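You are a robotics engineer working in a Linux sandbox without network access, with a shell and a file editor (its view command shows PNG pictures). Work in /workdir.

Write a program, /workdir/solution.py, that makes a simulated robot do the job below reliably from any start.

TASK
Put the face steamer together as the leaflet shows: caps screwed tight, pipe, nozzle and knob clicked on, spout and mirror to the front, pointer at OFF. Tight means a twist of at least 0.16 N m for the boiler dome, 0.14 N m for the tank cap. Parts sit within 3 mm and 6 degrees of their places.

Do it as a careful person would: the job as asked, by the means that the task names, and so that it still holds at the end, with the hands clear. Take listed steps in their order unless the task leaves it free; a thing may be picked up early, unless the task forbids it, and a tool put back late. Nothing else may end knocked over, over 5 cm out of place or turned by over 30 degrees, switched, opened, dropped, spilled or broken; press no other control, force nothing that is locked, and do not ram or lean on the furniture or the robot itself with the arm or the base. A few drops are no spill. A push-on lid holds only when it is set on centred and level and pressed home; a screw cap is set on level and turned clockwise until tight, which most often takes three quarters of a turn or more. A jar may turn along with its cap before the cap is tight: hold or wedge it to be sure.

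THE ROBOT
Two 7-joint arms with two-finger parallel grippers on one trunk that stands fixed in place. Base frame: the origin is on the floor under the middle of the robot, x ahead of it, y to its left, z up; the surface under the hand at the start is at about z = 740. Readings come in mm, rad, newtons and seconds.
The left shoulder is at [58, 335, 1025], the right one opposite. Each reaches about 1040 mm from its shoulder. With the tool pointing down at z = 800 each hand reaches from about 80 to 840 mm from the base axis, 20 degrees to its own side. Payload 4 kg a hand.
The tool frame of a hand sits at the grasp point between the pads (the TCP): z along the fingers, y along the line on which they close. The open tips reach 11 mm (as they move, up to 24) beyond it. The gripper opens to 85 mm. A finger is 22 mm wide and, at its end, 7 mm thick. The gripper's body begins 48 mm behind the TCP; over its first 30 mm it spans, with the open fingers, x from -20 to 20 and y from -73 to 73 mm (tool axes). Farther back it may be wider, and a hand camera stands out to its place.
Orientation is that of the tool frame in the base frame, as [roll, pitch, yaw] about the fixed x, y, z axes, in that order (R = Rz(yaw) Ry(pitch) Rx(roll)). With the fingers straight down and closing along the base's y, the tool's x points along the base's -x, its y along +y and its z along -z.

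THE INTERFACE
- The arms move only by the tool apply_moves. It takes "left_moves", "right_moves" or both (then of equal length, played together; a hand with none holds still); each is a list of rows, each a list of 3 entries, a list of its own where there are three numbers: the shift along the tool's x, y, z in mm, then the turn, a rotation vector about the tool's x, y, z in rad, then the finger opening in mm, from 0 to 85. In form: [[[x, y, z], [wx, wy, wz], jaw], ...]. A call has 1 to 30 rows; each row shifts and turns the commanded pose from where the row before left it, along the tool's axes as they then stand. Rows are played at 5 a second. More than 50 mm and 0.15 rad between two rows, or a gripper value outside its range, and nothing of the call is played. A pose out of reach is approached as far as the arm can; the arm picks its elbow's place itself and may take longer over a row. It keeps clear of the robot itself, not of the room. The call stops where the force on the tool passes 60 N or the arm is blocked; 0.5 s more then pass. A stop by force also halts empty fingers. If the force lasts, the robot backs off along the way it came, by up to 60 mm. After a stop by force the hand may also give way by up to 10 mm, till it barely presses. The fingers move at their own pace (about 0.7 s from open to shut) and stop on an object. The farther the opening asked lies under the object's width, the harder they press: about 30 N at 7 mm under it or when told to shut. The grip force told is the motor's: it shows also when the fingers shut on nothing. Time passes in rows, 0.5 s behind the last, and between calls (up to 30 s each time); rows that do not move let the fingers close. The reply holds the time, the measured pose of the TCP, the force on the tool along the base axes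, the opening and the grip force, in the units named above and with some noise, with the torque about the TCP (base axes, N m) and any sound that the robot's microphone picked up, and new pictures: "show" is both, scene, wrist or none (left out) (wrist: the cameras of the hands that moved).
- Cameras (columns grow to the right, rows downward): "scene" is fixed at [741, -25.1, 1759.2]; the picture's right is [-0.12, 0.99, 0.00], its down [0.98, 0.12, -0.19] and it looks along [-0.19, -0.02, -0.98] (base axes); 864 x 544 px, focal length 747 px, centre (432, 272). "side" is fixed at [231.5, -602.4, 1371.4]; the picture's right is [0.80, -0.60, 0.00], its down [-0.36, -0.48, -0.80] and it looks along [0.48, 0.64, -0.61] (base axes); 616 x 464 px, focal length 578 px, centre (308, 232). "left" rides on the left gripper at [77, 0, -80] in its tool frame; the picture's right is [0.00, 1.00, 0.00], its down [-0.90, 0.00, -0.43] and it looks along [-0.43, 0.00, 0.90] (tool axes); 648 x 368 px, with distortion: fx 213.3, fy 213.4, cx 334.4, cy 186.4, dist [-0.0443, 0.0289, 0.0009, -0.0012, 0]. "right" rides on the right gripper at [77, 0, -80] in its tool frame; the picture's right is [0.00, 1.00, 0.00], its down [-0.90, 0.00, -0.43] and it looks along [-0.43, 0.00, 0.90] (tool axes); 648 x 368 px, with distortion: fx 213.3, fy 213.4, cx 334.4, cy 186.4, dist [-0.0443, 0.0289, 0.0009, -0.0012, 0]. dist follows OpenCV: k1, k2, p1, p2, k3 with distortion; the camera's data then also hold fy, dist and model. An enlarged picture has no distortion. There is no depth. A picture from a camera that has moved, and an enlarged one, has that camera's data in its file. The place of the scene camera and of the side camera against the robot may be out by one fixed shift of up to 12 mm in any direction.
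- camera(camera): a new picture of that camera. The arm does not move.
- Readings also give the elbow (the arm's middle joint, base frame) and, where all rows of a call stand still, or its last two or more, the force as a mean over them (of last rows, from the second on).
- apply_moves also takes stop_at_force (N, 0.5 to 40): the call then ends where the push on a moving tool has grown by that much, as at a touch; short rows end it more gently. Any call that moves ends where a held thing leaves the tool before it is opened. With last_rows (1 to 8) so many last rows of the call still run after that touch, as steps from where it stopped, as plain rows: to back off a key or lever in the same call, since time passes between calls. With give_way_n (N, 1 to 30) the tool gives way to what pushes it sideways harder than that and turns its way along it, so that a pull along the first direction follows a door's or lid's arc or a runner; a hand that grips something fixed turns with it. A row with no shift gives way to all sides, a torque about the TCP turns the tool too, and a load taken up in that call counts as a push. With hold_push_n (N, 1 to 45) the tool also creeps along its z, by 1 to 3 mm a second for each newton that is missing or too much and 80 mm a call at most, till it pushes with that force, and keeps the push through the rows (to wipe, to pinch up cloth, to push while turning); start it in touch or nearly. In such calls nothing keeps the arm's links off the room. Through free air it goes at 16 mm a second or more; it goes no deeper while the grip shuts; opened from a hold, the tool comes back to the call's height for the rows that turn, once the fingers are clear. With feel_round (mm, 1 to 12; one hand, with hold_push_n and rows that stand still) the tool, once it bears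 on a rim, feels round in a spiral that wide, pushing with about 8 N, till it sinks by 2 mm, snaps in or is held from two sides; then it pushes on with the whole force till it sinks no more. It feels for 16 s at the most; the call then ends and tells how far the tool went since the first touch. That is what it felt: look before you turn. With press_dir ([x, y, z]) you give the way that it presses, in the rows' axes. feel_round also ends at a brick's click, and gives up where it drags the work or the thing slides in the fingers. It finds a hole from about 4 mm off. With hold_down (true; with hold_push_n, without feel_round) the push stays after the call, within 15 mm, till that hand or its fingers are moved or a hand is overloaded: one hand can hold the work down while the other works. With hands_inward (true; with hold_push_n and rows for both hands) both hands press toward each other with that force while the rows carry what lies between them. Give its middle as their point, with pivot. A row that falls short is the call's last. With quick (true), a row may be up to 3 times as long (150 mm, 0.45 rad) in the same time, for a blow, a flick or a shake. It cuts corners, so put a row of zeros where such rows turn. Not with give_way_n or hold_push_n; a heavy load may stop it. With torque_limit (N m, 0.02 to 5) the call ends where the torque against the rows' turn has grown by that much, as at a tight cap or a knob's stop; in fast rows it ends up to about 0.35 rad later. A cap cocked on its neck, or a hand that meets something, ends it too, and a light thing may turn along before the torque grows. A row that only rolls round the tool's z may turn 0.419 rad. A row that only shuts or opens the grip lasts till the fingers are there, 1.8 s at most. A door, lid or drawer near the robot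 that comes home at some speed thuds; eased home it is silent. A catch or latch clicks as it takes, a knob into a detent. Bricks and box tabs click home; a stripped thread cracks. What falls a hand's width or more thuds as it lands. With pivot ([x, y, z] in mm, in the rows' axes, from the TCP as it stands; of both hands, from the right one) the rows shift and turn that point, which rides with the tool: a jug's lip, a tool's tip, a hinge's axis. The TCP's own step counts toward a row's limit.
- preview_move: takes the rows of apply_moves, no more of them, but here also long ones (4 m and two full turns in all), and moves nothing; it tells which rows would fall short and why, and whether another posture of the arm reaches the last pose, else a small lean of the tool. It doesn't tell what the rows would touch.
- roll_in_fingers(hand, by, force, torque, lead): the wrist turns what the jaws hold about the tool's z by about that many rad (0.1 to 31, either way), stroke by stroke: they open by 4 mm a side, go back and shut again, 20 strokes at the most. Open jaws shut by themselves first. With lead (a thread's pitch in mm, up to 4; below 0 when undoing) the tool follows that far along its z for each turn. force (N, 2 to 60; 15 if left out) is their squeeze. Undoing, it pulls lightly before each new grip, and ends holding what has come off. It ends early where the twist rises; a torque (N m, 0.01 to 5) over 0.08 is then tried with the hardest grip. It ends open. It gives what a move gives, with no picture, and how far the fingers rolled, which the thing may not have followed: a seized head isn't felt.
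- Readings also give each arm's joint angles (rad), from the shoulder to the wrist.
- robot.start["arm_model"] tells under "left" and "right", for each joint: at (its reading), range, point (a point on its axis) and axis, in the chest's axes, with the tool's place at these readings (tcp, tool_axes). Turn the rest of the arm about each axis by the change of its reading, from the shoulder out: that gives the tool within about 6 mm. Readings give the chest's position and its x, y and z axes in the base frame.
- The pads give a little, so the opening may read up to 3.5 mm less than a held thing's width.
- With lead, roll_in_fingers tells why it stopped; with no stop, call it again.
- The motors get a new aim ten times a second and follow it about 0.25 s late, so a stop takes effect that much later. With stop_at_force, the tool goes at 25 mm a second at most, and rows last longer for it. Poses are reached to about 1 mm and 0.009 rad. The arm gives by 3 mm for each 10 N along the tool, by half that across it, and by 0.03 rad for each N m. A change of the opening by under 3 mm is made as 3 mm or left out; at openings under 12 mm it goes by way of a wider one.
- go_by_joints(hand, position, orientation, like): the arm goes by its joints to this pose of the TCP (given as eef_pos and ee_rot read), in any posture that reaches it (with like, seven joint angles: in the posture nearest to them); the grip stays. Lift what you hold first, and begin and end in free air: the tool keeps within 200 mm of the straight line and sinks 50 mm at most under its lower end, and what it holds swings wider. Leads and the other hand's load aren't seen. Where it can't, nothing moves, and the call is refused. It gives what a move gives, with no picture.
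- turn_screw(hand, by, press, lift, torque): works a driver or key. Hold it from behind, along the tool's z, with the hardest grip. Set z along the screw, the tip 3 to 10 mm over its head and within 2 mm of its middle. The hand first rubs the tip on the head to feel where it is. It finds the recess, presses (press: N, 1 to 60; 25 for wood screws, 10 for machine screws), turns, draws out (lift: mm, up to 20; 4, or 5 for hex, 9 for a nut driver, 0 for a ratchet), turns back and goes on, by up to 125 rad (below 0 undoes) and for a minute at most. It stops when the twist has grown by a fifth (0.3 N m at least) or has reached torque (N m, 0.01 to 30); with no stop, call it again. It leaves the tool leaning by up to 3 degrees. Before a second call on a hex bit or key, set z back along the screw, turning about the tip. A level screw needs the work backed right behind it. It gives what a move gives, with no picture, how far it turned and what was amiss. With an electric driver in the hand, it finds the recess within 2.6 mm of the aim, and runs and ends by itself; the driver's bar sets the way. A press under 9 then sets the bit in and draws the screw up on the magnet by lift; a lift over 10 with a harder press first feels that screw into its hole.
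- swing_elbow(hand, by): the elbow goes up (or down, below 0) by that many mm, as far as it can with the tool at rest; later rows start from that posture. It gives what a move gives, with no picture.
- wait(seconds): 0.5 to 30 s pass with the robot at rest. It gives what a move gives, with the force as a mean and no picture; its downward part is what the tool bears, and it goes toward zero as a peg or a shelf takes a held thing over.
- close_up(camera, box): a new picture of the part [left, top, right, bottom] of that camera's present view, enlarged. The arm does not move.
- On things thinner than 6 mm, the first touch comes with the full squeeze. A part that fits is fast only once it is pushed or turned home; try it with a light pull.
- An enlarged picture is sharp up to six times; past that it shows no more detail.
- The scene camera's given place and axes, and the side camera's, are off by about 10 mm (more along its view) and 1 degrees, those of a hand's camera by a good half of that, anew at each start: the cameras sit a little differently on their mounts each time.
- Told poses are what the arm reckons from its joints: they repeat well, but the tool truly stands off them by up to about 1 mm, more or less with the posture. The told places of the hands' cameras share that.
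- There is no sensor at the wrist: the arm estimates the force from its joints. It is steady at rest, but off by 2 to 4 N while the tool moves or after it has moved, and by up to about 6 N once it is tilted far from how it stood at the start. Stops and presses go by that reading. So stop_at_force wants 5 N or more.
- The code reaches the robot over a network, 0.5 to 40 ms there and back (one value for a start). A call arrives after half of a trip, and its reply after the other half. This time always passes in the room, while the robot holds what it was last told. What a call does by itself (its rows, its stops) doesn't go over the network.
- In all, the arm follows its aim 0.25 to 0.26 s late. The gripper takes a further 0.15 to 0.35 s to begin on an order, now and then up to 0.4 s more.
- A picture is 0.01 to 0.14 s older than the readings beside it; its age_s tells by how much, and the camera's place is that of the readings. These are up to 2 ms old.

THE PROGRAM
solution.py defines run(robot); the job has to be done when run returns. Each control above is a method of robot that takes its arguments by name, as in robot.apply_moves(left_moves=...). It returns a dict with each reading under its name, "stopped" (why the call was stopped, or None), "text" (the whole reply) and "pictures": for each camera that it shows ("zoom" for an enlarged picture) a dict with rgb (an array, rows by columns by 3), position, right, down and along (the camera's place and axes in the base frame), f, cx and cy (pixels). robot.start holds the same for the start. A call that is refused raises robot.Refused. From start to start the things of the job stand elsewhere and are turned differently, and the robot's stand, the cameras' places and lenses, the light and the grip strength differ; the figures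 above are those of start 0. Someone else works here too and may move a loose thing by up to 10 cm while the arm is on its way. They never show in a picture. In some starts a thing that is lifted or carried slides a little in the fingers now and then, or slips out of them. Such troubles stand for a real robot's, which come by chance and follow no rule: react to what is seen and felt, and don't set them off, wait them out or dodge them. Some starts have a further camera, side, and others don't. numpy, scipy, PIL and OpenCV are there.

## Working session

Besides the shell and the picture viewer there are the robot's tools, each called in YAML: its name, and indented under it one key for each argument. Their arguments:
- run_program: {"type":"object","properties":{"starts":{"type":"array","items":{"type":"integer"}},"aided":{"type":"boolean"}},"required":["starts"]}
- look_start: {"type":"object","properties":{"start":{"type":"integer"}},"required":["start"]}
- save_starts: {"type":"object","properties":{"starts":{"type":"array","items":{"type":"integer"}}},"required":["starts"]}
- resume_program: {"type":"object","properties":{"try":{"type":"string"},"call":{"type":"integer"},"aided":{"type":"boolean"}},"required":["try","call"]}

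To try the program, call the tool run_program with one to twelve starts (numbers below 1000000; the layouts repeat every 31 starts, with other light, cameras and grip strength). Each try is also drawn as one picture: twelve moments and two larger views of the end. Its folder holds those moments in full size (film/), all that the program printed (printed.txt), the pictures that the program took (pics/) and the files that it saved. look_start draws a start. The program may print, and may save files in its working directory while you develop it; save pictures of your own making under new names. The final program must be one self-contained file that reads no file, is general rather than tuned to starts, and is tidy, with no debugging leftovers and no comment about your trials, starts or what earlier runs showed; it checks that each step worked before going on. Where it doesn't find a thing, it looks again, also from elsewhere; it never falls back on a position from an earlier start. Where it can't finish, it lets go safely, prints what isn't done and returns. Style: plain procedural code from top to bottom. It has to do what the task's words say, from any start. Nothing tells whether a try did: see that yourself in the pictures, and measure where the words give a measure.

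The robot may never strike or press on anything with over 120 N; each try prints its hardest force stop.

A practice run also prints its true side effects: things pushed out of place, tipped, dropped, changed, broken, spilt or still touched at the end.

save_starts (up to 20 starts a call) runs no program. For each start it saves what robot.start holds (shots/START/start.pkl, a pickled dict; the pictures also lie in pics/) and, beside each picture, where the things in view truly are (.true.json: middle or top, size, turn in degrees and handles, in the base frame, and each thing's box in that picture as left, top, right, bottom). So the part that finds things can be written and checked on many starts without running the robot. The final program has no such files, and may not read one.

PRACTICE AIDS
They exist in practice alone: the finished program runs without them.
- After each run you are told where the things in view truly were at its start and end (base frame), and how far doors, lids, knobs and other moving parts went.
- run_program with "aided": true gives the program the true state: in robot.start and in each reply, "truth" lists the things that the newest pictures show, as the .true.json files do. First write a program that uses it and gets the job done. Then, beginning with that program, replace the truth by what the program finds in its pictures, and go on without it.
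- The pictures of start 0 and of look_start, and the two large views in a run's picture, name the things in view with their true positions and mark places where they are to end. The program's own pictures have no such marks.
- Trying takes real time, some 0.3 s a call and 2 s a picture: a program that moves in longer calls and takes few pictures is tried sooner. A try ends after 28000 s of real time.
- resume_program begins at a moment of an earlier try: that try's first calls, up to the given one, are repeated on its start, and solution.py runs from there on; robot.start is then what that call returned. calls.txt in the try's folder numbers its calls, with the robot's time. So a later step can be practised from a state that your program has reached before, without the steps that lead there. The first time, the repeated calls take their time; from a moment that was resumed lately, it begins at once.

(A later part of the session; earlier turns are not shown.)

```bash
cd /workdir && cat src/f_looking.py
```

```text
# ---------------------------------------------------------------------------------- looking

class Unfinished(Exception):
    """The job cannot be carried on."""


def around(pose, radius, height=0):
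    """The corners of an upright box round a pose."""
    return pose[:3, 3] + np.array([(x, y, z) for x in (-radius, radius) for y in (-radius, radius) for z in (0, height)])


def round_part(name, pose, margin):
    """Points that take in a part and a margin round it."""
    return place(pose, SHAPES[name]['points'][::5])[:, None] + around(np.eye(4), margin)


def upright(pose):
    return shift(*pose[:3, 3]) @ turn('z', yaw_of(pose))


def on_table(pose):
    return shift(z=TABLE - pose[2, 3]) @ upright(pose)


def nearest_arm(pose):
    return min(job.arms, key=lambda arm: gap(pose, shift(*arm.shoulder)))


def look(arm, points):
    """An enlarged picture from the hand's camera that takes in the points."""
    tool, lens = tool_pose(arm), arm.lens
    lens.pose = tool @ arm.eye @ arm.mount
    pixels = np.clip(project(lens, np.eye(4), points.reshape(-1, 3)), 0, lens.size)
    half = np.maximum(np.ptp(pixels, axis=0) / 2 + 6, 40)
    half = np.minimum(np.maximum(half, half[::-1] * [1, 0.55]), lens.size / 2)
    middle = np.clip((pixels.min(axis=0) + pixels.max(axis=0)) / 2, half, lens.size - half)
    box = np.r_[middle - half, middle + half].astype(int).tolist()
    picture = call('close_up', camera=arm.name, box=box)['pictures']['zoom']
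    view = make_view(picture, arm.mount, arm.white)
    view.blockers = [(finger_shape(grip_width(arm)), tool)]
    debug_view(arm, view, picture)  #D
    return view


def look_at_scene(white=None):
    """A picture of the whole table, with the arms out of the way."""
    for arm in job.arms:
        park(arm)
    return make_view(call('camera', camera='scene')['pictures']['scene'], white=white)


def aim_camera(arm, target, distance, swing, lean=0):
    """Aim the hand's camera down at the target from that distance, or from as near as the arm gets."""
    outward = unit(np.r_[target[:2, 3] - arm.shoulder[:2], 0])
    yaw = np.degrees(np.arctan2(outward[1], outward[0])) + arm.side * swing
    tool = turn('z', yaw) @ turn('y', -lean) @ DOWN
    tool = shift(*target[:3, 3] - place(tool @ arm.eye, np.array([[0, 0.12, 1]]) * distance)[0]) @ tool
    tool = over(tool, 85, TABLE + 170)
    while spare_reach(arm, tool) < 25 and gap(tool, shift(*arm.shoulder)) > 300:
        tool = shift(*-5 * outward) @ tool
    if not arm.held and arm.opening < 85:
        set_opening(arm, 85)
    travel(arm, shift(z=lift_needed(arm, tool)) @ tool)


# ------------------------------------------------------------------------ finding the housing

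def find_housing_and_trays():
    """A first, rough idea of where they stand. Returns the housing's pose as the scene camera has it."""
    middle = np.array([600, 0])
    for _ in range(3):
        job.scene = look_at_scene()
        score, housing = search(job.scene, HOUSING, turns(range(0, 360, 20)), middle, 500, table_top, (8, 0.8, 7), 6)[0]
        found = [housing]
        for tray_score, tray in search(job.scene, TRAY, turns(range(0, 180, 15)), middle, 600, table_top, (8, 0.8, 7), 8):
            if tray_score > 0.08 and all(gap(tray, other) > 200 for other in found):
                found.append(tray)
        debug('scene', score, len(found))  #D
        if score > 0.25 and len(found) >= 3:
            job.housing, *job.trays = [on_table(pose) for pose in found[:3]]
            return housing
        for arm in job.arms:
            move(arm, shift(-40, 40 * arm.side) @ tool_pose(arm))
    raise Unfinished('the housing and its two trays were not found')


def steamer_shape():
    """The housing together with the fitted parts that show well and sit exactly."""
    return joined(HOUSING, *[moved(SHAPES[name], seat) for name, seat in job.fitted.items()
                             if name not in ('ring', 'cucumber', 'mirror')])


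def search_housing(view, slack):
    """The housing's pose if the view shows it near where it was seen last, else None."""
    for reach, yaws in ((50, (-3, 3)), (140, range(-42, 43, 12))):
        found = search(view, steamer_shape(), turns(yaw_of(job.housing) + np.array(yaws)), job.housing[:2, 3], reach,
                       table_top, (slack, slack / 10, 7), 3)
        debug('  search housing', reach, found[0][0] if found else None)  #D
        if found and found[0][0] > 0.22:
            return found[0][1]


def solve_mount(arm, views, housings):
    """Fit the camera's mount and the housing's pose to the sightings. Tells if they agree."""
    housing = housings[-1]
    seen = [inverse(view.pose) @ pose for view, pose in zip(views, housings)]

    def residuals(x):
        errors = [step_of(inverse(housing @ nudge(x[6:])) @ view.told @ nudge(x[:6]) @ pose)
                  for view, pose in zip(views, seen)]
        found = housing @ nudge(x[6:])
        return np.r_[(errors / np.array([0.5, 0.5, 0.5, 0.15, 0.15, 0.1])).ravel(),
                     x[:6] / [6, 6, 6, 0.7, 0.7, 0.7], (found[2, 3] - TABLE) / 0.7, found[:2, 2] / 0.001]

    for _ in range(2):
        x = least_squares(residuals, np.zeros(12), loss='soft_l1', f_scale=2).x
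        arm.mount, job.housing = nudge(x[:6]), upright(housing @ nudge(x[6:]))
        for k, view in enumerate(views):
            view.pose = view.told @ arm.mount
            seen[k] = inverse(view.pose) @ fit([view], HOUSING, job.housing, [1.5, 1.5, 1.5, 0.5, 0.5, 0.5])[0]
    debug('mount', step_of(arm.mount), 'housing', step_of(job.housing), 'residual', abs(residuals(x)).max())  #D
    return abs(residuals(x)).max() < 5


def calibrate(arm):
    """Work out how the camera really sits on the hand, and its colour cast, from four views of the housing."""
    stations = [(300, 15, 0), (240, 15, 20), (230, 95, 0), (230, 165, 0), (260, 60, 12), (260, 140, 0)]
    views, housings = [], []
    for distance, swing, lean in stations * 3:
        aim_camera(arm, job.housing @ shift(z=DECK), distance, swing, lean)
        for radius in (125, 260):
            view = look(arm, around(job.housing @ shift(z=DECK), radius, 40))
            housing = search_housing(view, 7)
            if housing is not None:
                views.append(view)
                housings.append(housing)
                job.housing = on_table(housing)
                break
        if len(views) == 4:
            if solve_mount(arm, views, housings):
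                arm.white = np.median([view.white / view.white[1] for view in views], axis=0)
                return
            views, housings, arm.mount, job.housing = [], [], np.eye(4), on_table(housing)
    raise Unfinished(f'the {arm.name} camera does not find the housing')


def refit_housing(view, others):
    """Correct the housing's pose by a close view of it. Tells if it still stands there."""
    shape, deck = steamer_shape(), job.housing @ shift(z=DECK)
    pose, quality = fit([view], shape, job.housing, [0.8, 0.8, 0.5, 0.05, 0.05, 0.2], deck, others, tries=2)
    if quality < 0.4:
        pushed, pushed_quality = fit([view], shape, job.housing, [5, 5, 0.3, 0.05, 0.05, 2], deck, others, tries=8)
        debug('  housing pushed? %.2f %.2f' % (quality, pushed_quality), step_of(inverse(job.housing) @ pushed))  #D
        if pushed_quality > quality + 0.08:
            pose, quality = pushed, pushed_quality
    debug_fit(view, 'housing', shape, pose, others, quality)  #D
    debug('  housing %.2f' % quality, step_of(inverse(job.housing) @ pose))  #D
    if quality > 0.25:
        job.housing = upright(pose)
    return quality > 0.25


def find_housing(arm):
    """Look for the housing from higher up, when it is not where it stood."""
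    for swing in (15, 80, 140):
        aim_camera(arm, job.housing @ shift(z=DECK), 380, swing)
        housing = search_housing(look(arm, around(job.housing, 230, 100)), 0.5)
        if housing is not None:
            job.housing = upright(housing)
            return True
    return False


# -------------------------------------------------------------------- finding standing parts

def share_in_sight(view, shape, pose, others):
    """How much of a thing's outline is neither hidden nor out of the picture."""
    whole = outline(unobstructed(view), shape, pose, most=300)
    return outline(view, shape, pose, others, 300).weights.sum() / max(whole.weights.sum(), 1)


def refit(view, name, pose, spread=(2, 2, 0.5, 0.1, 0.1, 4)):
    """Fit a resting part near a pose. Returns its pose and how well it looks like the part."""
    shape, others, fallen = SHAPES[name], things(name), tilt_of(pose) > 6
    spread = np.array(spread) * [1, 1, 1, 1, 1, PARTS[name].symmetry > 0 or fallen]
    if name == 'mirror' or fallen:
        spread[3:5] = np.maximum(spread[3:5], 1)
    pivot = middle_of(shape, pose) if fallen else pose[:3, 3]
    pose, quality = fit([view], shape, pose, spread, shift(*pivot), others, tries=3)
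    debug_fit(view, name, shape, pose, others, quality)  #D
    return pose, quality * colour_scores(view, shape, pose, pose, others) * (1.25 if fallen else 1)


def confirm(arm, view, name, pose):
    """Refit a part, in an enlarged picture if the view leaves a doubt."""
    found, score = refit(view, name, pose)
    if score < 1.2 * PARTS[name].likeness:
        debug('  doubt', name, score)  #D
        view = look(arm, round_part(name, pose, 25))
        if name == 'knob' and tilt_of(pose) < 6:
            pose = best_yaw(view, SHAPES[name], pose)
        found, score = refit(view, name, pose)
    return found, score


def note(name, pose):
    job.loose[name] = job.last_seen[name] = pose


def check_parts(arm, view, middle, reach):
    """Correct the poses of the loose parts that should show in the view, and forget those that are gone."""
    for name, pose in list(job.loose.items()):
        if norm(pose[:2, 3] - middle) < reach and share_in_sight(view, SHAPES[name], pose, things(name)) > 0.7:
            pose, score = confirm(arm, view, name, pose)
            if score > PARTS[name].likeness:
                note(name, pose)
            else:
                debug('missing', name, score, truth_error(name, pose))  #D
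                del job.loose[name]


def has_room(name, pose):
    """Whether the part can be at pose beside the other parts."""
    def radius(name):
        return np.ptp(SHAPES[name]['points'], axis=0).min() / 2

    def apart(other, at):
        offset = middle_of(SHAPES[name], pose) - middle_of(SHAPES[other], at)
        return norm(offset[:2] if max(tilt_of(pose), tilt_of(at)) < 6 and other in job.loose else offset)

    return all(apart(other, at) > 0.8 * (radius(name) + radius(other))
               for other, at in {**job.loose, **fitted_poses()}.items() if other != name)


def spot_parts(arm, view, names, middle, reach):
    """Look for those of the parts that have not been seen yet, standing as they were laid out."""
    found = []
    for name in names:
        if name not in job.last_seen:
            part, shape = PARTS[name], SHAPES[name]
            rests = shift(z=part.stands) @ turns([0] if part.round else range(0, part.symmetry, 20))
            for score, pose in search(view, shape, rests, middle, reach, ground, (0.5, 0.05, 0 if part.round else 7)):
                if score > 0.05 and name == 'knob':
                    pose, score = refit(view, name, best_yaw(view, shape, pose), [1, 1, 0.5, 0, 0, 5])
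                if score > 0.6 * part.likeness and share_in_sight(view, shape, pose, ()) > 0.5:
                    found.append((score, name, pose))
    for _, name, pose in sorted(found, key=lambda entry: -entry[0]):
        if name not in job.loose and has_room(name, pose):
            pose, score = confirm(arm, view, name, pose)
            debug('found' if score > PARTS[name].likeness else 'not', name, _, score, pose[:3, 3], yaw_of(pose), truth_error(name, pose))  #D
            if score > PARTS[name].likeness:
                note(name, pose)


def survey(number, swing=10, lean=3):
    """Look down on a tray and note where it and the parts round it stand."""
    tray = job.trays[number]
    arm, middle = nearest_arm(tray), tray[:2, 3]
    aim_camera(arm, tray, 370, swing, lean)
    view = look(arm, around(tray, 185, 40))
    found = search(view, TRAY, turns(yaw_of(tray) + np.array([-3, 3])), middle, 110, table_top, (0.5, 0.05, 7), 2)
    if found and found[0][0] > 0.1:
        job.trays[number] = found[0][1]
    spot_parts(arm, view, PARTS, middle, 175)
    if 'mirror' not in job.last_seen:
        spot_parts(arm, look(arm, around(tray, 185, 160)), ['mirror'], middle, 175)


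# ------------------------------------------------------------------------- finding lost parts

def attitudes(name, tilts, headings=18):
    """Poses in which the part, at these tilts, just touches level ground with its middle over the origin."""
    part, shape, rests = PARTS[name], SHAPES[name], []
    for tilt in tilts:
        count = max(1, round(headings * np.sin(np.radians(tilt))))
        rolls = [0] if part.round else range(0, part.symmetry, 20 if count == 1 else 45 if tilt < 50 else 90)
        for heading, roll in product(np.arange(count) * 360 / count, rolls):
            pose = turn('z', heading) @ turn('x', tilt) @ turn('z', roll) @ shift(*-middle_of(shape))
            rests.append(shift(z=-place(pose, shape['points'])[:, 2].min()) @ pose)
    return rests


def pin_down(views, name, middle, reach):
    """The pose, in any attitude round middle, in which the part looks most like the views, and its score."""
    part, shape, others = PARTS[name], SHAPES[name], things(name)

    def settle(pose):
        if name == 'knob':
            pose = best_yaw(views[0], shape, pose, others)
        for spread in ([2.5, 2.5, 4, 4, 4, 4], [1, 1, 1.5, 2, 2, 2]):
            pose, _ = fit(views, shape, pose, spread, shift(*middle_of(shape, pose)), others, tries=3)
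        scores, weights = [], []
        for view in views:
            near, quality = fit([view], shape, pose, [0.6] * 6, shift(*middle_of(shape, pose)), others, tries=0)
            scores.append(quality * colour_scores(view, shape, near, near, others))
            weights.append(outline(view, shape, near, others, 300).weights.sum() + 1)
        return np.average(scores, weights=weights) * has_room(name, pose) * (0.7 if tilt_of(pose) > 120 else 1), pose

    def flipped(pose, axis):
        return pose @ shift(*middle_of(shape)) @ turn(axis, 180) @ shift(*-middle_of(shape))

    rests = attitudes(name, (0, 20, 40, 60, 75, 90, 180))
    guesses = [entry for view in views for entry in search(view, shape, rests, middle, reach, ground, (4, 6, 6), 4)]
    found = [settle(pose) for score, pose in guesses if score > 0.03]
    if found:
        best = max(found, key=lambda entry: entry[0])[1]
        found += [settle(flipped(best, axis)) for axis in ('x' if part.round else 'xyz')]
    debug('  pin down', name, ' '.join('%.2f/%.0f' % (s, tilt_of(p)) for s, p in found))  #D
    score, pose = max(found, key=lambda entry: entry[0], default=(0, np.eye(4)))
    return flipped(pose, 'x') if part.reversible and tilt_of(pose) > 90 else pose, score


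def inspect(name, spot):
    """Look closely at a spot from three sides, and note the part's pose if it is there. Tells if it is."""
    spot = shift(*spot[:2], ground(spot[None])[0])
    arm, length, views = nearest_arm(spot), length_of(SHAPES[name]), []
    reach = max(30, 0.45 * length)
    for swing in (10, 90, 170):
        aim_camera(arm, shift(z=20) @ spot, 210, swing)
        views.append(look(arm, around(spot, reach + max(25, 0.4 * length), min(length, 90))))
        views[-1].log['about'] = name, spot  #D
    pose, score = pin_down(views, name, spot[:2, 3], reach)
    debug('inspect', name, spot[:3, 3], 'score', score, pose[:3, 3], truth_error(name, pose))  #D
    for view in views: debug_fit(view, name, SHAPES[name], pose, things(name), score)  #D
    if score > 0.7 * PARTS[name].likeness:
        note(name, pose)
    return name in job.loose


def changed_spots(name):
    """Spots of the table that have taken on the part's colours since the start, likeliest first."""
    before, now, shape = job.scene, look_at_scene(job.scene.white), SHAPES[name]

    def match(colour):
        return np.exp(-0.5 * (((now.hues - COLOURS[colour][:3]) / COLOURS[colour][3:]) ** 2).sum(axis=-1))

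    change = np.clip(norm((now.hues - before.hues) * [1, 1, 0.5], axis=2) / 0.2 - 0.7, 0.05, 1)
    colour = np.max([match(colour) for colour in set(shape['spot_colours']) - {'shiny', 'lettering'}], axis=0)
    heat = (change * colour / (colour + 2 * match('blue') + 0.1)).astype(np.float32)
    for other, pose in {**job.loose, **fitted_poses()}.items():
        hull = cv2.convexHull(np.round(project(before, pose, SHAPES[other]['points'])).astype(np.int32))
        cv2.fillConvexPoly(heat, hull, 0)
        cv2.polylines(heat, [hull], True, 0, 5)
    spots = np.mgrid[200:900:4, -700:700:4].reshape(2, -1).T
    spots = np.c_[spots, ground(spots) + 20]
    pixels = project(before, np.eye(4), spots).reshape(175, -1, 2)
    scores, found = sample(cv2.GaussianBlur(heat, (0, 0), 7), pixels).ravel(), []
    while len(found) < 4 and scores.max() > 0.04:
        debug('  spot', spots[scores.argmax()], scores.max())  #D
        found.append(spots[scores.argmax()])
        scores[norm(spots - found[-1], axis=1) < 45] = 0
    debug_heat(name, heat)  #D
    return found


def hunt(name):
    """Find a part that has been moved or has fallen. Tells if it was found."""
    spots = changed_spots(name)
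    if name in job.last_seen:
        spots.insert(1, middle_of(SHAPES[name], job.last_seen[name]))
    if name in job.lost_at:
        spots.insert(3, job.lost_at.pop(name))
    return any(inspect(name, spot) for spot in spots)


def find_parts(wanted):
    """Make sure of the wanted part's place, and look for any other that has gone from its own."""
    for (swing, lean), number in product(((70, 0), (30, 20)), range(len(job.trays))):
        if wanted not in job.last_seen:
            survey(number, swing, lean)
    for name in PARTS:
        if name not in job.loose and name not in job.fitted and (name == wanted or name in job.last_seen):
            if not hunt(name) and not (name == wanted and hunt(name)):
                job.last_seen.pop(name, None)
    if wanted not in job.loose:
        raise Unfinished(f'the {wanted} was not found')
```

```bash
cd /workdir && head -c 29000 src/g_job.py
```

```text
# --------------------------------------------------------------------------------- planning

def height_of(name, pose):
    """The z of the part's highest point."""
    return place(pose, SHAPES[name]['points'])[:, 2].max()


def top_grips(arm, name):
    """The grips from above with which a part is seated.

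    A grip's frame lies between the pads, in the part's frame, with y along the line of closing;
    its grasp is the tool's pose there. The part looks the same to it after each of the turns.
    """
    part, grips = PARTS[name], []
    for spin, slant, lean in product(part.spins, part.slants, part.leans):
        frame = shift(z=np.mean(part.zone)) @ turn('y', slant) @ turn('z', spin) @ shift(y=arm.side * part.offset)
        beyond = (np.ptp(part.zone) / 2 - 8 * abs(np.sin(np.radians(lean)))) / np.cos(np.radians(lean))
        grasp = frame @ turn('y', -lean) @ DOWN @ shift(z=beyond - tip_reach(part.width))
        grips.append((frame, grasp, lean, (abs(lean) + abs(slant)) / 10))
    frames, grasps, leans, costs = map(np.array, zip(*grips))
    return [Record(arm=arm, width=part.width, frames=frames, grasps=grasps, leans=leans, costs=costs, seats=True,
                   turns=turns(range(0, 360, part.symmetry or 10)))]


def side_grips(arm, name):
    """Further grips for a part that has fallen: across it or from end to end, at any lean."""
    part, points, length = PARTS[name], SHAPES[name]['points'], length_of(SHAPES[name])
    spins, kinds = turns([0] if part.round else range(0, part.symmetry, 90)), []
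    clasps = [(shift(z=length / 2) @ turn('x', side), 2) for side in (90, -90)]
    clasps += [(shift(z=0.45 * length) @ spin, 1) for spin in spins]
    clasps += [(shift(z=np.mean(part.zone)) @ turn('y', slant) @ spin, 0) for spin in spins for slant in part.slants]
    for frame, cost in clasps:
        _, across, along = place(inverse(frame), points).T
        across = across if cost == 2 else across[abs(along) < 5]
        width, frame = np.ptp(across), frame @ shift(y=across.min() + np.ptp(across) / 2)
        leans, asides, beyonds = np.array([*product(range(-175, 180, 10), (0, -7, 7), (12, 6, 2))]).T
        steps = np.c_[asides, 0 * asides, beyonds - tip_reach(np.clip(width, 0, 85)), np.zeros((len(leans), 3))]
        grasps = frame @ nudge(np.outer(-leans, np.eye(6)[4])) @ DOWN @ nudge(steps)
        x, y, z = np.moveaxis(place(inverse(grasps), points[::3]), -1, 0)
        in_the_way = ((abs(x) < 12) & (abs(y) > width / 2 + 2) & (z < tip_reach(np.clip(width, 0, 85)))) | (z < -42)
        free = ~(in_the_way & (abs(x) < 60)).any(axis=1)
        if 8 < width < 73 and free.any():
            kinds.append(Record(arm=arm, width=width, frames=np.array([frame] * free.sum()), grasps=grasps[free],
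                                leans=leans[free], costs=(2 + cost + abs(asides) / 7 + 4 / beyonds)[free],
                                seats=name == 'mirror' and cost == 0,
                                turns=turns(range(0, 360, 10 if part.round else part.symmetry))))
    return kinds


def tool_costs(arm, tools, rise, opening, maps):
    """How awkward tool poses are that are come down to from rise above; inf if impossible."""
    costs = np.full(tools.shape[:-2], np.inf)
    able = (tools[..., 2, 2] < -0.38) & (abs(tools[..., 2, 1]) < 0.6)
    tools, raised = tools[able], (tools + np.multiply.outer(rise, shift(z=1) - np.eye(4)))[able]
    spare, wound = np.minimum(spare_reach(arm, tools), spare_reach(arm, raised)), winding(arm, tools)
    bends, wrists = (wrist_bend(arm, tools), wrist_bend(arm, raised)), to_wrist(arm, tools)
    cost = (np.interp(spare, [5, 20, 50], [5, 1, 0], left=np.inf)
            + np.interp(wound, [-5, 15, 40, 70, 145, 245], [6, 0.5, 0, 0.2, 2, 5], left=np.inf, right=np.inf)
            + np.interp(np.minimum(*bends), [15, 35], [5, 0], left=np.inf)
            + np.interp(np.maximum(*bends), [95, 112], [0, 5], right=np.inf)
            + np.interp(norm(wrists, axis=-1), [300, 380], [5, 0], left=np.inf)
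            + np.interp(wrists[:, 0], [130, 220], [5, 0], left=np.inf)
            + np.interp(tools[:, 2, 2], [-0.8, -0.38], [0, 2]) + 4 * tools[:, 2, 1] ** 2)
    for failed in arm.failed:
        cost += 5 * np.exp(-(((tools - failed) * [2.7, 2.7, 2.7, 0.01]) ** 2).sum(axis=(-1, -2)))
    hand = hand_points(opening)
    points = place(tools[cost < np.inf], hand)
    unseen = ((points[..., 0] > job.far_edge + 10) & (points[..., 2] < TABLE + 170)).any(axis=-1)
    near = [(dips(heights, points) + margin * (hand[:, 2] < -40)).max(axis=-1) > 0 for margin, heights in maps.items()]
    cost[cost < np.inf] += np.where(unseen | near[0], np.inf, 6 * near[1] + 1.5 * near[2])
    costs[able] = cost
    return costs


def stage_poses(name):
    """Poses, most on the free table in front of the housing, in which the part can be taken anew."""
    spots = [job.housing @ shift(x, -220) for x in (0, -90, 90)]
    spot = max(spots, key=lambda s: min([130] + [gap(s, p) for other, p in job.loose.items() if other != name]))
    spot = shift(*spot[:2, 3], TABLE)
    lying = [spot @ rest for rest in attitudes(name, [90], 12)]
    if name == 'mirror':
        return [job.housing @ PARTS[name].seat @ turn('z', 180)] + lying
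    return [spot @ rest for rest in attitudes(name, [0])] + lying


def cheapest_plan(name, kinds, stages, maps):
    """The first move on the easiest way from where the part is, by any of the stages, to its seat."""
    part, source, seat = PARTS[name], job.loose[name], job.housing @ PARTS[name].seat
    poses = np.array([source, shift(z=part.rests) @ seat] + stages)
    seated = np.array([False] + [gap(pose, seat) < 1 for pose in poses[1:]])
    rises = np.where(seated, part.entry + 25 - part.rests, np.maximum(TABLE + 85 - poses[:, 2, 3], 40))
    tables = []
    for kind in kinds:
        tools = poses[:, None, None] @ kind.turns[:, None] @ kind.grasps
        table = tool_costs(kind.arm, tools, rises[:, None, None], kind.width + 8, maps) + kind.costs / 2
        if part.finish == 'screw':
            table[1] += sum(np.isinf(np.roll(table[1], k, axis=0)) / abs(k) for k in range(-6, 7) if k)
        table[seated & (not kind.seats)] = np.inf
        tables.append(table)
    costs, remaining = np.hstack([table.min(axis=1) for table in tables]), np.full(len(poses), np.inf)
    remaining[1] = 0
    for _ in range(3):
        onward = (costs + remaining[:, None]).min(axis=0)
        remaining[2:] = (costs[2:] + onward + 6).min(axis=1)
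    number = (costs[0] + onward).argmin()
    cost, goal = costs[0, number] + onward[number], (costs[:, number] + remaining).argmin()
    for kind, table in zip(kinds, tables):
        if number < len(kind.grasps):
            break
        number -= len(kind.grasps)
    before, after = kind.turns[table[[0, goal], :, number].argmin(axis=1)]
    turned = after @ inverse(before)
    return Record(cost=cost, name=name, part=part, arm=kind.arm, width=kind.width, lean=kind.leans[number],
                  frame=before @ kind.frames[number], grasp=before @ kind.grasps[number], source=source,
                  turned=inverse(seat) @ poses[goal] @ turned if goal > 1 else turned,
                  stage=None if seated[goal] else poses[goal] @ turned, backwards=goal > 1 and seated[goal])


def make_plan(name):
    """How to bring a part to its seat: directly, or by way of the table for a better grip."""
    maps = height_maps(name, (2, 5, 10))
    job.far_edge = max(place(pose, shape['points'])[:, 0].max() for shape, pose in things())
    kinds = [kind for arm in job.arms for kind in top_grips(arm, name)]
    plan = cheapest_plan(name, kinds, [], maps)
    if plan.cost > 12:
        kinds += [kind for arm in job.arms for kind in side_grips(arm, name)]
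        plan = cheapest_plan(name, kinds, stage_poses(name), maps)
    debug_plan(plan)  #D
    if plan.cost == np.inf:
        raise Unfinished(f'no hand can bring the {name} to its place')
    return plan


def way_out(tool):
    """The direction nearest to straight up in which the open fingers slide off what is between them."""
    return unit([0, 0, 1] - tool[2, 1] * tool[:3, 1])


def hover(plan, pose, clearance):
    """The tool's pose on its way to the part at pose, that far over the part's top."""
    tool = pose @ plan.grasp
    return over(tool, plan.arm.opening, height_of(plan.name, pose) + clearance, way_out(tool))


def seat_of(plan, height=0.0):
    return shift(z=height) @ job.housing @ plan.part.seat @ plan.turned


# ------------------------------------------------------------------------- taking and giving

def holding(arm):
    resisted = job.readings[arm.name + '_grip_force'] > 1.5 or grip_width(arm) > arm.opening + 0.9
    return resisted and max(arm.width - 7, 4.5) < grip_width(arm) < arm.width + 3


def held_pose(arm):
    return tool_pose(arm) @ inverse(arm.grasp)


def bring_to(arm, pose, **options):
    """Move straight until the held part has that pose. Tells if the move was stopped."""
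    return move(arm, pose @ arm.grasp, **options)


def let_go(plan, pose):
    """Open the fingers a little and draw them up off the part, which rests at pose."""
    arm = plan.arm
    set_opening(arm, max(plan.width + 9, 16))
    arm.held = None
    move(arm, over(tool_pose(arm), arm.opening, height_of(plan.name, pose) + 14, way_out(tool_pose(arm))))


def lose(plan):
    """Note that the part has left the fingers."""
    job.lost_at[plan.name], plan.arm.held = middle_of(SHAPES[plan.name], held_pose(plan.arm)), None


def grip(plan, pose):
    """Come down on the part from just above it and close the fingers. Tells if they hold it."""
    arm, tool = plan.arm, pose @ plan.grasp
    roomy = tool_costs(arm, tool[None], 0, plan.width + 12, height_maps(plan.name, (3, 4, 5)))[0] < np.inf
    arm.opening = plan.width + (12 if roomy else 8)
    move(arm, hover(plan, pose, 6), still=3)
    if move(arm, tool, pitch=5, stop_at_force=9):
        if norm((tool_pose(arm) - tool)[:3, 3]) > 3:
            return False
        move(arm, shift(z=1.5) @ tool_pose(arm))
    set_opening(arm, plan.width - plan.part.squeeze)
    found = inverse(pose) @ tool_pose(arm)
    arm.held, arm.width, arm.grasp = plan.name, plan.width, found @ shift(y=found[:3, 1] @ (plan.grasp - found)[:3, 3])
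    debug('  grip', grip_width(arm), job.readings[arm.name + '_grip_force'], step_of(inverse(tool) @ tool_pose(arm)))  #D
    return holding(arm)


def take(name):
    """Look, plan and pick the part up. Returns the plan, or None if the part is not in the hand."""
    find_parts(name)
    plan, pose, known = make_plan(name), job.loose[name], len(job.loose)
    arm = plan.arm
    tallest = max(height_of(other, at) for other, at in job.loose.items() if other in (name, 'tank', 'dome', 'filter'))
    arm.opening = 85
    high = over(pose @ plan.grasp, 85, max(tallest + 15, height_of(name, pose) + 45))
    high = shift(*-25 * unit(np.r_[high[:2, 3] - arm.shoulder[:2], 0])) @ high
    travel(arm, shift(z=lift_needed(arm, high)) @ high)
    check_parts(arm, look(arm, np.vstack([around(pose, 95, 50), *round_part(name, pose, 10)])), pose[:2, 3], 140)
    if len(job.loose) < known or norm(step_of(inverse(pose) @ job.loose[name])) > 10:
        return None

    pose, arm.opening = job.loose[name], max(plan.width + 12, 40)
    if travel(arm, hover(plan, pose, 14)):
        pose, score = refit(look(arm, round_part(name, pose, 12)), name, pose)
        debug('  hover %.2f' % score, step_of(inverse(job.loose[name]) @ pose), truth_error(name, pose))  #D
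        del job.loose[name]
        if score < 0.8 * plan.part.likeness:
            return None
        plan.source = job.last_seen[name] = pose
        if grip(plan, pose):
            move(arm, shift(*28 * way_out(tool_pose(arm))) @ tool_pose(arm), pitch=9, still=0)
            if holding(arm):
                return plan
            let_go(plan, pose)
            return None
        let_go(plan, pose)
    arm.failed.append(pose @ plan.grasp)


def measure_grip(plan, target, others=()):
    """See how the part sits in the fingers, where it may have slid.

    Returns the view, which also shows the target, or None if the part cannot be made out.
    """
    arm, play, shape = plan.arm, plan.part.play, SHAPES[plan.name]
    pose = held_pose(arm)
    frame = pose @ plan.frame
    view = look(arm, np.vstack([place(pose, shape['points']), around(target, 45)]))

    def merit(entry):
        step = step_of(inverse(frame) @ entry[0] @ inverse(pose) @ frame)
        debug('  held %.2f' % entry[1], step)  #D
        return entry[1] - min(0.035 * norm(step[:3]) + 0.01 * norm(step[3:]), 0.12)

    fits = [fit([view], shape, pose, np.minimum(play, [0.3, 0.3, 0.15, 1, 1, 1]), frame, others, tries=0),
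            fit([view], shape, pose, play, frame, others, tries=6)]
    if max(quality for _, quality in fits) < 0.45:
        fits += [fit([view], shape, shift(*-sunk * way_out(tool_pose(arm))) @ pose,
                     np.multiply(play, [2, 1, 1, 1, 1.5, 1]), frame, others, tries=8) for sunk in (9, 20)]
    pose, quality = max(fits, key=merit)
    debug_fit(view, plan.name, shape, pose, others, quality)  #D
    debug('       chose %.2f' % quality, 'w', grip_width(arm), truth_error(plan.name, pose))  #D
    if quality > 0.28:
        arm.grasp = inverse(pose) @ tool_pose(arm)
        return view


def set_down(plan, target):
    """Put the held part down at target, on the table or where it came from, and see how it has come to rest."""
    arm, name = plan.arm, plan.name
    if holding(arm):
        travel(arm, shift(z=40) @ target @ arm.grasp)
    if holding(arm):
        measure_grip(plan, target)
        bring_to(arm, shift(z=20) @ target)
    if holding(arm):
        bring_to(arm, shift(z=-2) @ target, pitch=3, stop_at_force=6)
        debug('  set down', step_of(inverse(target) @ held_pose(arm)))  #D
        job.last_seen[name] = target
        let_go(plan, target)
        inspect(name, middle_of(SHAPES[name], target))
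    else:
        lose(plan)


def line_up(plan):
    """Hold the part just over its seat, by sight. Tells if it got there."""
    arm, entry = plan.arm, plan.part.entry
    for _ in range(6):
        if not holding(arm):
            return False
        view = measure_grip(plan, seat_of(plan, entry))
        if view is None:
            move(arm, shift(z=8) @ tool_pose(arm))
        elif refit_housing(view, [(SHAPES[plan.name], held_pose(arm))]):
            off = step_of(inverse(seat_of(plan, entry + 5)) @ held_pose(arm))
            bring_to(arm, seat_of(plan, entry + 5), pitch=8)
            if norm(off[:2]) < 2 and norm(off[3:]) < 2 and abs(off[2]) < 5:
                return True
        elif not find_housing(arm) or not travel(arm, seat_of(plan, entry + 25) @ arm.grasp):
            return False
    return False


def insert(plan):
    """Lower the held part into its seat, trying round about where it catches.

    Tells if it went in as far as it goes by itself.
    """
    arm, part = plan.arm, plan.part
    depth = {'drop': part.rests, 'screw': part.rests - 2}.get(part.finish, -1.5)

    def height():
        return held_pose(arm)[2, 3] - seat_of(plan)[2, 3]

    if not travel(arm, seat_of(plan, part.entry + 25) @ arm.grasp):
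        return False
    for radius, force in ((0, 8), (0, 13), (1, 9), (2, 9)):
        if not line_up(plan):
            return False
        debug('  aim', step_of(inverse(seat_of(plan)) @ held_pose(arm)))  #D
        for angle in range(0, 360, 60) if radius else [0]:
            aside = shift(*radius * turn('z', angle)[:2, 0])
            bring_to(arm, aside @ seat_of(plan, min(height(), part.entry + 3)), still=1)
            stopped = bring_to(arm, aside @ seat_of(plan, depth), pitch=4, stop_at_force=force)
            debug('  down', step_of(inverse(seat_of(plan)) @ held_pose(arm)), job.readings[arm.name + '_wrist_force'])  #D
            if stopped and holding(arm) and height() < part.rests + 10:
                measure_grip(plan, seat_of(plan, part.entry), things())
            if not holding(arm):
                return False
            if height() < part.rests + 3:
                return True
            move(arm, shift(z=4) @ tool_pose(arm))
        move(arm, shift(z=max(part.entry + 5 - height(), 0)) @ tool_pose(arm), pitch=6)
    return False


# -------------------------------------------------------------------------------- fastening

TIGHT, THREAD_PITCH = 0.16, 3


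def twist_on(arm):
    return job.readings[arm.name + '_wrist_torque'][2]


def screw_on(plan):
    """Turn the held cap clockwise, stroke by stroke. Tells if it has become tight.

    The twist that it withstands is what the wrist is relieved of when the fingers open. As that
    reading is rough, it has to exceed the twist asked for by a wide margin, or several times over.
    """
    arm, part, seat = plan.arm, plan.part, seat_of(plan)
    seat[:2, 3], start = held_pose(arm)[:2, 3], held_pose(arm)[2, 3] - seat[2, 3]
    thread = 360 * part.rests / THREAD_PITCH

    def tool_at(angle, turned):
        return shift(z=start - THREAD_PITCH * min(turned, thread) / 360 - 1.2) @ seat @ turn('z', angle) @ arm.grasp

    def room(direction):
        tools = np.array([tool_at(direction * angle, thread) for angle in range(7, 176, 7)])
        free = tool_costs(arm, tools, 0, part.width + 9, height_maps(plan.name, (2, 4, 6))) < np.inf
        return direction * 7 * int(np.r_[free & (winding(arm, tools) > 5), False].argmin())

    low, high = room(-1), room(1)
    angle, turned, excess, stopped = 0, 0, 0, False
    for _ in range(50):
        end = max(low, angle - 10) if stopped else low
        stroke = [tool_at(a, turned + angle - a) for a in [*range(angle - 7, end, -7), end, end, end]]
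        stopped = play(arm, stroke, in_touch=True, torque_limit=1.0 if stopped else 0.3)
        reached = wrap(yaw_of(inverse(seat) @ held_pose(arm))) if stopped else end
        turned, angle, twist = turned + angle - reached, round(reached), twist_on(arm)
        debug('  stroke', (low, high), 'turned %.0f' % turned, 'z %.1f' % (held_pose(arm)[2, 3] - seat[2, 3]), job.readings[arm.name + '_wrist_torque'], job.readings[arm.name + '_wrist_force'], grip_width(arm))  #D
        set_opening(arm, part.width + 9)
        debug('     twist %.2f' % (twist - twist_on(arm)), job.readings[arm.name + '_wrist_torque'], job.readings[arm.name + '_wrist_force'], debug_screw(plan))  #D
        excess = max(0, excess + twist - twist_on(arm) - TIGHT)
        if excess > 0.25 and turned > thread / 2:
            return True
        if turned > 2.5 * thread:
            break
        back = min(high, max(low + 10, angle) if stopped else low + 175)
        play(arm, [tool_at(a, turned) for a in [*range(angle, back, 7), back, back]])
        set_opening(arm, part.width - part.squeeze)
        angle = back
    return False


def press_home(plan, force):
    """Press down on a part that lies on its seat, with the tips of the fingers."""
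    arm, (opening, height), seat = plan.arm, plan.part.press, seat_of(plan)
    edge = shift(-10 * np.sign(plan.lean), 0, -tip_reach(opening))
    tool = seat @ turn('z', yaw_of(plan.frame)) @ shift(z=height) @ turn('y', -plan.lean) @ DOWN @ edge
    above = over(tool, opening, height_of(plan.name, seat) + plan.part.rests + 4)
    if gap(tool_pose(arm), above) > 30:
        travel(arm, shift(z=20) @ above)
    arm.opening = opening
    move(arm, above, still=4)
    move(arm, shift(z=-0.65 * force) @ tool, pitch=2.5, stop_at_force=force)
    debug('  press', step_of(inverse(tool) @ tool_pose(arm)), job.readings[arm.name + '_wrist_force'])  #D
    move(arm, shift(z=6) @ above, still=0, in_touch=True)
    set_opening(arm, 70)


def sits_right(plan, off):
    slack = 1.3 if plan.name == 'cucumber' else 1
    return norm(off[:2]) < 2.5 * slack and abs(off[2]) < 2.8 * slack and norm(off[3:5]) < 4.5 * slack and abs(off[5]) < 4


def check_seat(plan):
    """Look at the part on its seat, if need be from other sides too.

    Returns its pose, or None if it is not there, and whether it sits right.
    """
    arm, name, shape = plan.arm, plan.name, SHAPES[plan.name]
    seen, needed = None, 0.7 * plan.part.likeness
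    for swing in (None, 20, 100):
        if swing:
            job.loose[name] = seat_of(plan, 10)
            aim_camera(arm, seat_of(plan, plan.part.entry), 230, swing)
            del job.loose[name]
        view = look(arm, np.vstack([place(seat_of(plan), shape['points']), around(seat_of(plan, plan.part.entry), 50)]))
        if not refit_housing(view, [(shape, seat_of(plan))]) and swing:
            find_housing(arm)
        seat = seat_of(plan)
        home, home_score = refit(view, name, seat, [0.5, 0.5, 0.7, 1, 1, 3])
        raised, score = refit(view, name, shift(z=7) @ seat, [1.5, 1.5, 4, 4, 4, 4])
        debug('  check %.2f/%.2f' % (home_score, score), step_of(inverse(seat) @ home), step_of(inverse(seat) @ raised), truth_error(name, seat))  #D
        pose, score = (raised, score) if score > 1.15 * home_score else (home, home_score)
        if score > needed:
            seen, needed = pose, max(needed, 0.85 * score)
            if sits_right(plan, step_of(inverse(seat) @ pose)):
                return pose, True
    return seen, False


def finish(plan):
    """Fasten the inserted part and let go of it. Tells if it then sits right."""
    name, part = plan.name, plan.part
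    tight = part.finish == 'screw' and holding(plan.arm) and screw_on(plan)
    let_go(plan, seat_of(plan, part.rests))
    job.last_seen[name] = seat_of(plan)
    for force in (25, 35, 40):
        if part.finish == 'drop' or (part.finish == 'snap' and job.clicks == plan.clicks):
            press_home(plan, 8 if part.finish == 'drop' else force)
        pose, right = check_seat(plan)
        fast = {'snap': job.clicks > plan.clicks, 'screw': tight}.get(part.finish)
        if right and fast is not False and not plan.backwards:
            job.fitted[name] = part.seat @ plan.turned
            return True
        if fast or pose is None or part.press is None:
            break
    if pose is not None:
        note(name, pose)
        if fast:
            raise Unfinished(f'the {name} does not sit right')
    return False


def assemble(name):
    """Fit one part, taking it anew as often as it is lost or found out of place."""
    for arm in job.arms:
        arm.failed = []
    for _ in range(20):
        plan = take(name)
        if plan is None:
            continue
        arm, plan.clicks = plan.arm, job.clicks
        if plan.stage is not None:
            set_down(plan, plan.stage)
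        elif insert(plan) or (not holding(arm) and gap(held_pose(arm), seat_of(plan)) < 10):
            if finish(plan):
                return
        else:
            if holding(arm):
                arm.failed.append(seat_of(plan) @ plan.grasp)
            set_down(plan, plan.source)
    raise Unfinished(f'the {name} could not be fitted')


def prepare():
    """Find the housing, the trays and the parts, and calibrate the hands' cameras."""
    if debug_resume(): return  #D
    for arm in job.arms:
        unwind(arm)
    seen_from_above = find_housing_and_trays()
    for arm in job.arms:
        calibrate(arm)
        survey(np.argmin([gap(tray, shift(*arm.shoulder)) for tray in job.trays]))
    job.scene.pose = job.housing @ inverse(seen_from_above) @ job.scene.pose
    find_parts('mirror')


def run(robot):
    vars(job).update(robot=robot, readings=dict(robot.start), housing=None, trays=[], loose={}, fitted={},
                     last_seen={}, lost_at={}, clicks=0)
    job.arms = [make_arm('left', 1), make_arm('right', -1)]
    try:
        prepare()
        for name in PARTS:
            if name in job.fitted: continue  #D
            debug_state(name)  #D
            assemble(name)
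            print(f'The {name} is in place.')
    except Unfinished as reason:
        print(f'Stopped: {reason}. Not fitted:', ', '.join(name for name in PARTS if name not in job.fitted))
    for arm in job.arms:
        park(arm)
    debug_end()  #D
```

```bash
cd /workdir && cat src/z_debug.py dev/build.py dev/sub.py dev/t_fplan.py dev/t_mir.py dev/sim0.py; ls dev runs
```

```text
import pickle, time, traceback
np.set_printoptions(precision=2, suppress=True, linewidth=200)
def debug_heat(name, heat): cv2.imwrite('heat_%d_%s.png' % (DBG.calls, name), (heat * 255).astype(np.uint8))
def debug_plan(plan):
    t = plan.source @ plan.grasp; e = (plan.stage if plan.stage is not None else seat_of(plan)); p = e @ plan.grasp
    debug('plan', plan.name, plan.arm.name, 'cost %.1f w %.1f' % (plan.cost, plan.width), 'lean', plan.lean, 'tilt %.0f->%.0f' % (tilt_of(plan.source), tilt_of(e)),
          'tool %.0f/%.0f->%.0f/%.0f' % (np.degrees(np.arcsin(t[2, 0])), np.degrees(np.arcsin(t[2, 1])), np.degrees(np.arcsin(p[2, 0])), np.degrees(np.arcsin(p[2, 1]))),
          'wind %.0f->%.0f bend %.0f->%.0f' % (winding(plan.arm, t), winding(plan.arm, p), wrist_bend(plan.arm, t), wrist_bend(plan.arm, p)), 'staged' * (plan.stage is not None), 'backwards' * bool(plan.backwards))
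def debug_screw(plan):
    if not DBG.truth: return ''
    call('camera', camera='scene'); t = DBG.truth.get(plan.name, {})
    return 'yaw %s %s housing %s %s' % (t.get('yaw'), t.get('centre'), DBG.truth['housing']['yaw'], DBG.truth['housing']['centre'])
DBG = Record(calls=0, views=[], truth={}, states={}, t0=time.time(), cpu=time.process_time(), joints=[], scene=None)
OLD = dict(cucumber='chunk', nozzle='head', filter='cartridge', battery='pack')
def debug(*a):
    a = ['%.2f' % x if isinstance(x, (float, np.floating)) else x for x in a]
    print('[%d %.0f]' % (DBG.calls, job.readings['time']), *a)
def debug_reply(control, reply):
    DBG.calls += 1
    if control == 'apply_moves':
        for a in job.arms: DBG.joints.append((a.name, tool_pose(a), reply[a.name + '_joint angles'], reply[a.name + '_elbow']))
    if control == 'camera' and DBG.scene is None and 'scene' in reply['pictures']: p = reply['pictures']['scene']; DBG.scene = {**p, 'rgb': cv2.imencode('.jpg', p['rgb'], [cv2.IMWRITE_JPEG_QUALITY, 95])[1]}
    for t in reply.get('truth', []): DBG.truth[t['name'].split()[-1]] = t
    extra = [l.split('; the commanded')[0] for l in reply['text'].split('\n') if any(k in l for k in ('heard', 'stopped', 'reach', 'short'))]
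    if extra: debug('   !', ' | '.join(extra)[:260])
def debug_miss(arm, miss):
    if norm(miss[:3]) > 1 or norm(miss[3:]) > .5: debug('   miss', miss, job.readings[arm.name + '_joint angles'])
def debug_view(arm, view, picture):
    view.log = dict(call=DBG.calls, pic={k: v for k, v in picture.items() if k != 'rgb'}, png=cv2.imencode('.png', picture['rgb'])[1], mount=arm.mount, white=arm.white, hand=arm.name, tool=tool_pose(arm), w=grip_width(arm), fits=[], truth=dict(DBG.truth),
                    housing=job.housing, loose=dict(job.loose), fitted=dict(job.fitted), trays=list(job.trays), held=arm.held, grasp=arm.grasp)
    DBG.views.append(view.log)
def debug_fit(view, name, shape, pose, others, quality):
    e = outline(view, shape, pose, others)
    if len(e.points) < 5: return
    f, s = match_edges(view, e, pose, 2); px = project(view, pose, e.points)
    view.log['fits'].append((name, pose, quality, px.astype(np.float32), (s > .4) & (norm(f - px, axis=1) < 1)))
def truth_error(name, pose):
    t = DBG.truth.get(OLD.get(name, name))
    if not t: return ''
    p = SHAPES[name]['points']; c = place(pose, ((p.min(0) + p.max(0)) / 2)[None])[0]
    return 'true-est %s tilt %s/%.0f yaw %.0f' % ((t['centre'] - c).round(1), t.get('tilt'), tilt_of(pose), wrap(t['yaw'] - yaw_of(pose)) if PARTS[name].symmetry else 0)
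def debug_state(name):
    debug('=====', name, 'real %.0f cpu %.0f' % (time.time() - DBG.t0, time.process_time() - DBG.cpu))
    DBG.states[name] = pickle.dumps(dict(calls=DBG.calls, job={k: v for k, v in vars(job).items() if k not in ('robot', 'readings', 'arms', 'scene')}, arms=[{k: v for k, v in vars(a).items() if k != 'lens'} for a in job.arms]))
def debug_resume():
    if RESUME is None: return False
    s, pic, pose = pickle.loads(RESUME); s = pickle.loads(s); DBG.calls = s['calls']; vars(job).update(s['job'])
    job.scene = make_view({**pic, 'rgb': cv2.imdecode(pic['rgb'], 1)}); job.scene.pose = pose
    for a, b in zip(job.arms, s['arms']): vars(a).update(b); a.aim = tool_pose(a)
    return True
def debug_end():
    debug('end', 'real %.0f cpu %.0f' % (time.time() - DBG.t0, time.process_time() - DBG.cpu))
    pickle.dump(dict(views=DBG.views, states=DBG.states, joints=DBG.joints, scene=(DBG.scene, getattr(getattr(job, 'scene', None), 'pose', None))), open('log.pkl', 'wb'))
    print(' ' * 1600)
_run = run
def run(robot):
    if RESUME is not None and 'pictures' not in robot.start or not all(h in robot.start.get('pictures', {}) for h in ('left', 'right')):
        robot.start['pictures'] = {h: robot.camera(camera=h)['pictures'][h] for h in ('left', 'right')}
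    if 'arm_model' not in robot.start: robot.start['arm_model'] = ARM_MODEL
    try: _run(robot)
    except Exception:
        print(traceback.format_exc()); debug_end()
import sys,glob,re,pickle
# build.py [final] | [debug [run_dir part]]
parts=sorted(glob.glob('/workdir/src/[a-y]_*.py')); s=''.join(open(p).read() for p in parts)
if sys.argv[1:2]==['final']:
    s=''.join(l for l in s.splitlines(True) if not l.rstrip().endswith('#D'))
else:
    res=None
    if len(sys.argv)>2:
        L=pickle.load(open(sys.argv[2]+'/log.pkl','rb')); res=L['states'][sys.argv[3]]; print('resume at call',pickle.loads(res)['calls']); res=pickle.dumps((res,*L['scene']))
    am=pickle.load(open('/workdir/shots/0/start.pkl','rb'))['arm_model']
    s+='\nRESUME=%r\nARM_MODEL=%r\n'%(res,am)+open('/workdir/src/z_debug.py').read()
open('/workdir/solution.py','w').write(s); compile(s,'s','exec'); print(len(s.splitlines()),'lines')
def sub(f,a,b,n=1):
    f='/workdir/src/'+f; s=open(f).read(); assert s.count(a)>=1,(f,a); assert n==0 or s.count(a)==n,(f,a,s.count(a)); open(f,'w').write(s.replace(a,b))
exec(open('/workdir/dev/sim0.py').read())
F=sorted([e for k in (0,1) for e in pickle.load(open('dev/fallen%d.pkl'%k,'rb'))],key=lambda e:e[:2])
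def debug(*a): print('  ',d[-2:],*a[1:],'%.1fs'%(time.time()-t0),flush=True)
import os
part=int(os.environ.get('PART',0)); parts=int(os.environ.get('PARTS',1))
for name,d,p,housing,loose,trays in F[part::parts]:
    if sys.argv[1:] and name not in sys.argv[1:]: continue
    load(0); order=list(PARTS); before=order[:order.index(name)]
    vars(job).update(housing=housing,trays=trays,loose={n:q for n,q in loose.items() if n not in before},fitted={n:PARTS[n].seat for n in before})
    job.loose[name]=p
    for k in range(4):
        t0=time.time()
        try: plan=make_plan(name)
        except Unfinished as e: break
        if plan.backwards: job.loose[name]=seat_of(plan)
        elif plan.stage is None: break
        else: job.loose[name]=plan.stage
exec(open('/workdir/dev/sim0.py').read())
F=sorted([e for k in (0,1) for e in pickle.load(open('dev/fallen%d.pkl'%k,'rb'))],key=lambda e:e[:2])
for name,d,p,housing,loose,trays in F:
    if name!='mirror' or d[-2:]!='33': continue
    load(0); order=list(PARTS); before=order[:order.index(name)]
    vars(job).update(housing=housing,trays=trays,loose={},fitted={n:PARTS[n].seat for n in before})
    job.loose[name]=p; maps=height_maps(name,(2,5,10)); job.far_edge = max(place(pose, shape['points'])[:, 0].max() for shape, pose in things())
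    for arm in job.arms:
        kinds=side_grips(arm,name)
        for pose in stage_poses(name)[1:]:
            if abs(pose[2,1])<.9: continue
            out=[]
            for k in kinds:
                if not k.seats or k.width<50: continue
                c=tool_costs(arm,pose@k.grasps,45,k.width+8,maps)
                ok=np.isfinite(c)&(k.leans>0)&(k.leans<60)
                if ok.any(): out.append('%d/%d:%d'%(np.degrees(np.arctan2(-k.frames[0][0,1],abs(k.frames[0][1,1])+1e-6)),np.degrees(np.arcsin(k.frames[0][0,2])),k.leans[ok].min()))
            if out: print(arm.name,pose[:3,2],pose[2,1].round(),pose[2,3].round(1),' '.join(out)[:200])
    k=[k for k in kinds if k.seats and k.width>50][0]; pose=[q for q in stage_poses(name) if q[2,1]<-.9][0]
    for g,l in zip(k.grasps,k.leans):
        if l==35: t=pose@g; P=place(t,hand_points(66)); print(t[2],P[:,2].min(),hand_points(66)[P[:,2].argmin()])
import pickle,sys,glob,json,time
for f in sorted(glob.glob('/workdir/src/[a-y]_*.py')): exec(compile(open(f).read(),f,'exec'))
np.set_printoptions(precision=2,suppress=True,linewidth=190)
def debug(*a): pass
OLD=dict(cucumber='chunk',nozzle='head',filter='cartridge',battery='pack')
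def load(s):
    st=pickle.load(open(f'/workdir/shots/{s}/start.pkl','rb')); T={}; trays=[]
    for f in glob.glob(f'/workdir/shots/{s}/pics/*.true.json'):
        for t in json.load(open(f))['things']:
            if 'size' in t: T[t['name']]=t
    def pose(t):
        c=np.array(t['centre'],float); c[2]=t['foot_top_z'][0] if 'foot_top_z' in t else c[2]-t['size'][2]/2; return shift(*c)@turn('z',t['yaw'])
    L={n.split()[-1]:pose(t) for n,t in T.items()}
    vars(job).update(robot=Record(start=st),readings=dict(st),housing=L['housing'],trays=[pose(t) for n,t in T.items() if n.endswith('tray')],
        loose={n:L[OLD.get(n,n)]@shift(y=10*(n=='nozzle')) for n in PARTS if OLD.get(n,n) in L},fitted={},last_seen={},lost_at={},clicks=0)
    job.arms=[make_arm('left',1),make_arm('right',-1)]
def logview(v):
    pic=dict(v['pic']); pic['rgb']=cv2.imdecode(v['png'],1)
    view=make_view(pic,v['mount'],v.get('white')); view.blockers=[(finger_shape(v['w']),v['tool'])]; view.rgb=pic['rgb']; view.log=dict(fits=[])
    vars(job).update(housing=v['housing'],loose=dict(v['loose']),fitted=dict(v['fitted']),trays=v['trays'])
    return view
def logs(*dirs):
    for d in dirs:
        vs=pickle.load(open(d+'/log.pkl','rb'))['views']; W={}
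        for h in ('left','right'):
            w=[make_view({**v['pic'],'rgb':cv2.imdecode(v['png'],1)}).white for v in [v for v in vs if v['hand']==h][:4]]
            if w: W[h]=np.median([x/x[1] for x in w],0).astype(np.float32)
        for v in vs:
            v['run']=d; v.setdefault('white',W[v['hand']]); yield v
def debug_fit(*a): pass
def truth_error(*a): return ''

exec([b for b in open('/workdir/src/z_debug.py').read().split('def ') if b.startswith('debug_plan')][0].join(['def ','']))
dev:
ba.py
build.py
fallen0.pkl
fallen1.pkl
he.pkl
he0.pkl
kit0.py
leaf_a.png
leaf_b.png
leaf_c.png
leaf_d.png
leaf_e.png
leaf_f.png
leaflet.png
lib.py
mosaic.py
pp.pkl
show.py
show2.py
sim0.py
sub.py
t1.png
t2.png
t3.png
t_about.py
t_bat.py
t_bias.py
t_col.py
t_col2.py
t_cuc.py
t_cuc2.py
t_cuc3.py
t_dims.py
t_fall.py
t_fplan.py
t_house.py
t_insp.py
t_look.py
t_mir.py
t_mirror.py
t_over.py
t_parts.py
t_plan.py
t_reach.py
t_reg.py
t_scene.py
t_shape.py
t_wb.py
tile.py
view.py
x_drops.py
xlib.py

runs:
002_start0
003_start0
004_start0
005_start0
006_start0
007_start0
008_start0
009_start1
009_start2
009_start3
009_start4
009_start5
009_start6
009_start7
009_start8
010_start0
011_start0
011_start1
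012_start0
013_start1
013_start2
013_start3
013_start4
014_start1
014_start32
014_start35
014_start4
015_start31
015_start33
015_start34
015_start35
015_start36
015_start37
015_start38
015_start39
```

```bash
cd /workdir && python3 dev/build.py
```

```text
1663 lines
```

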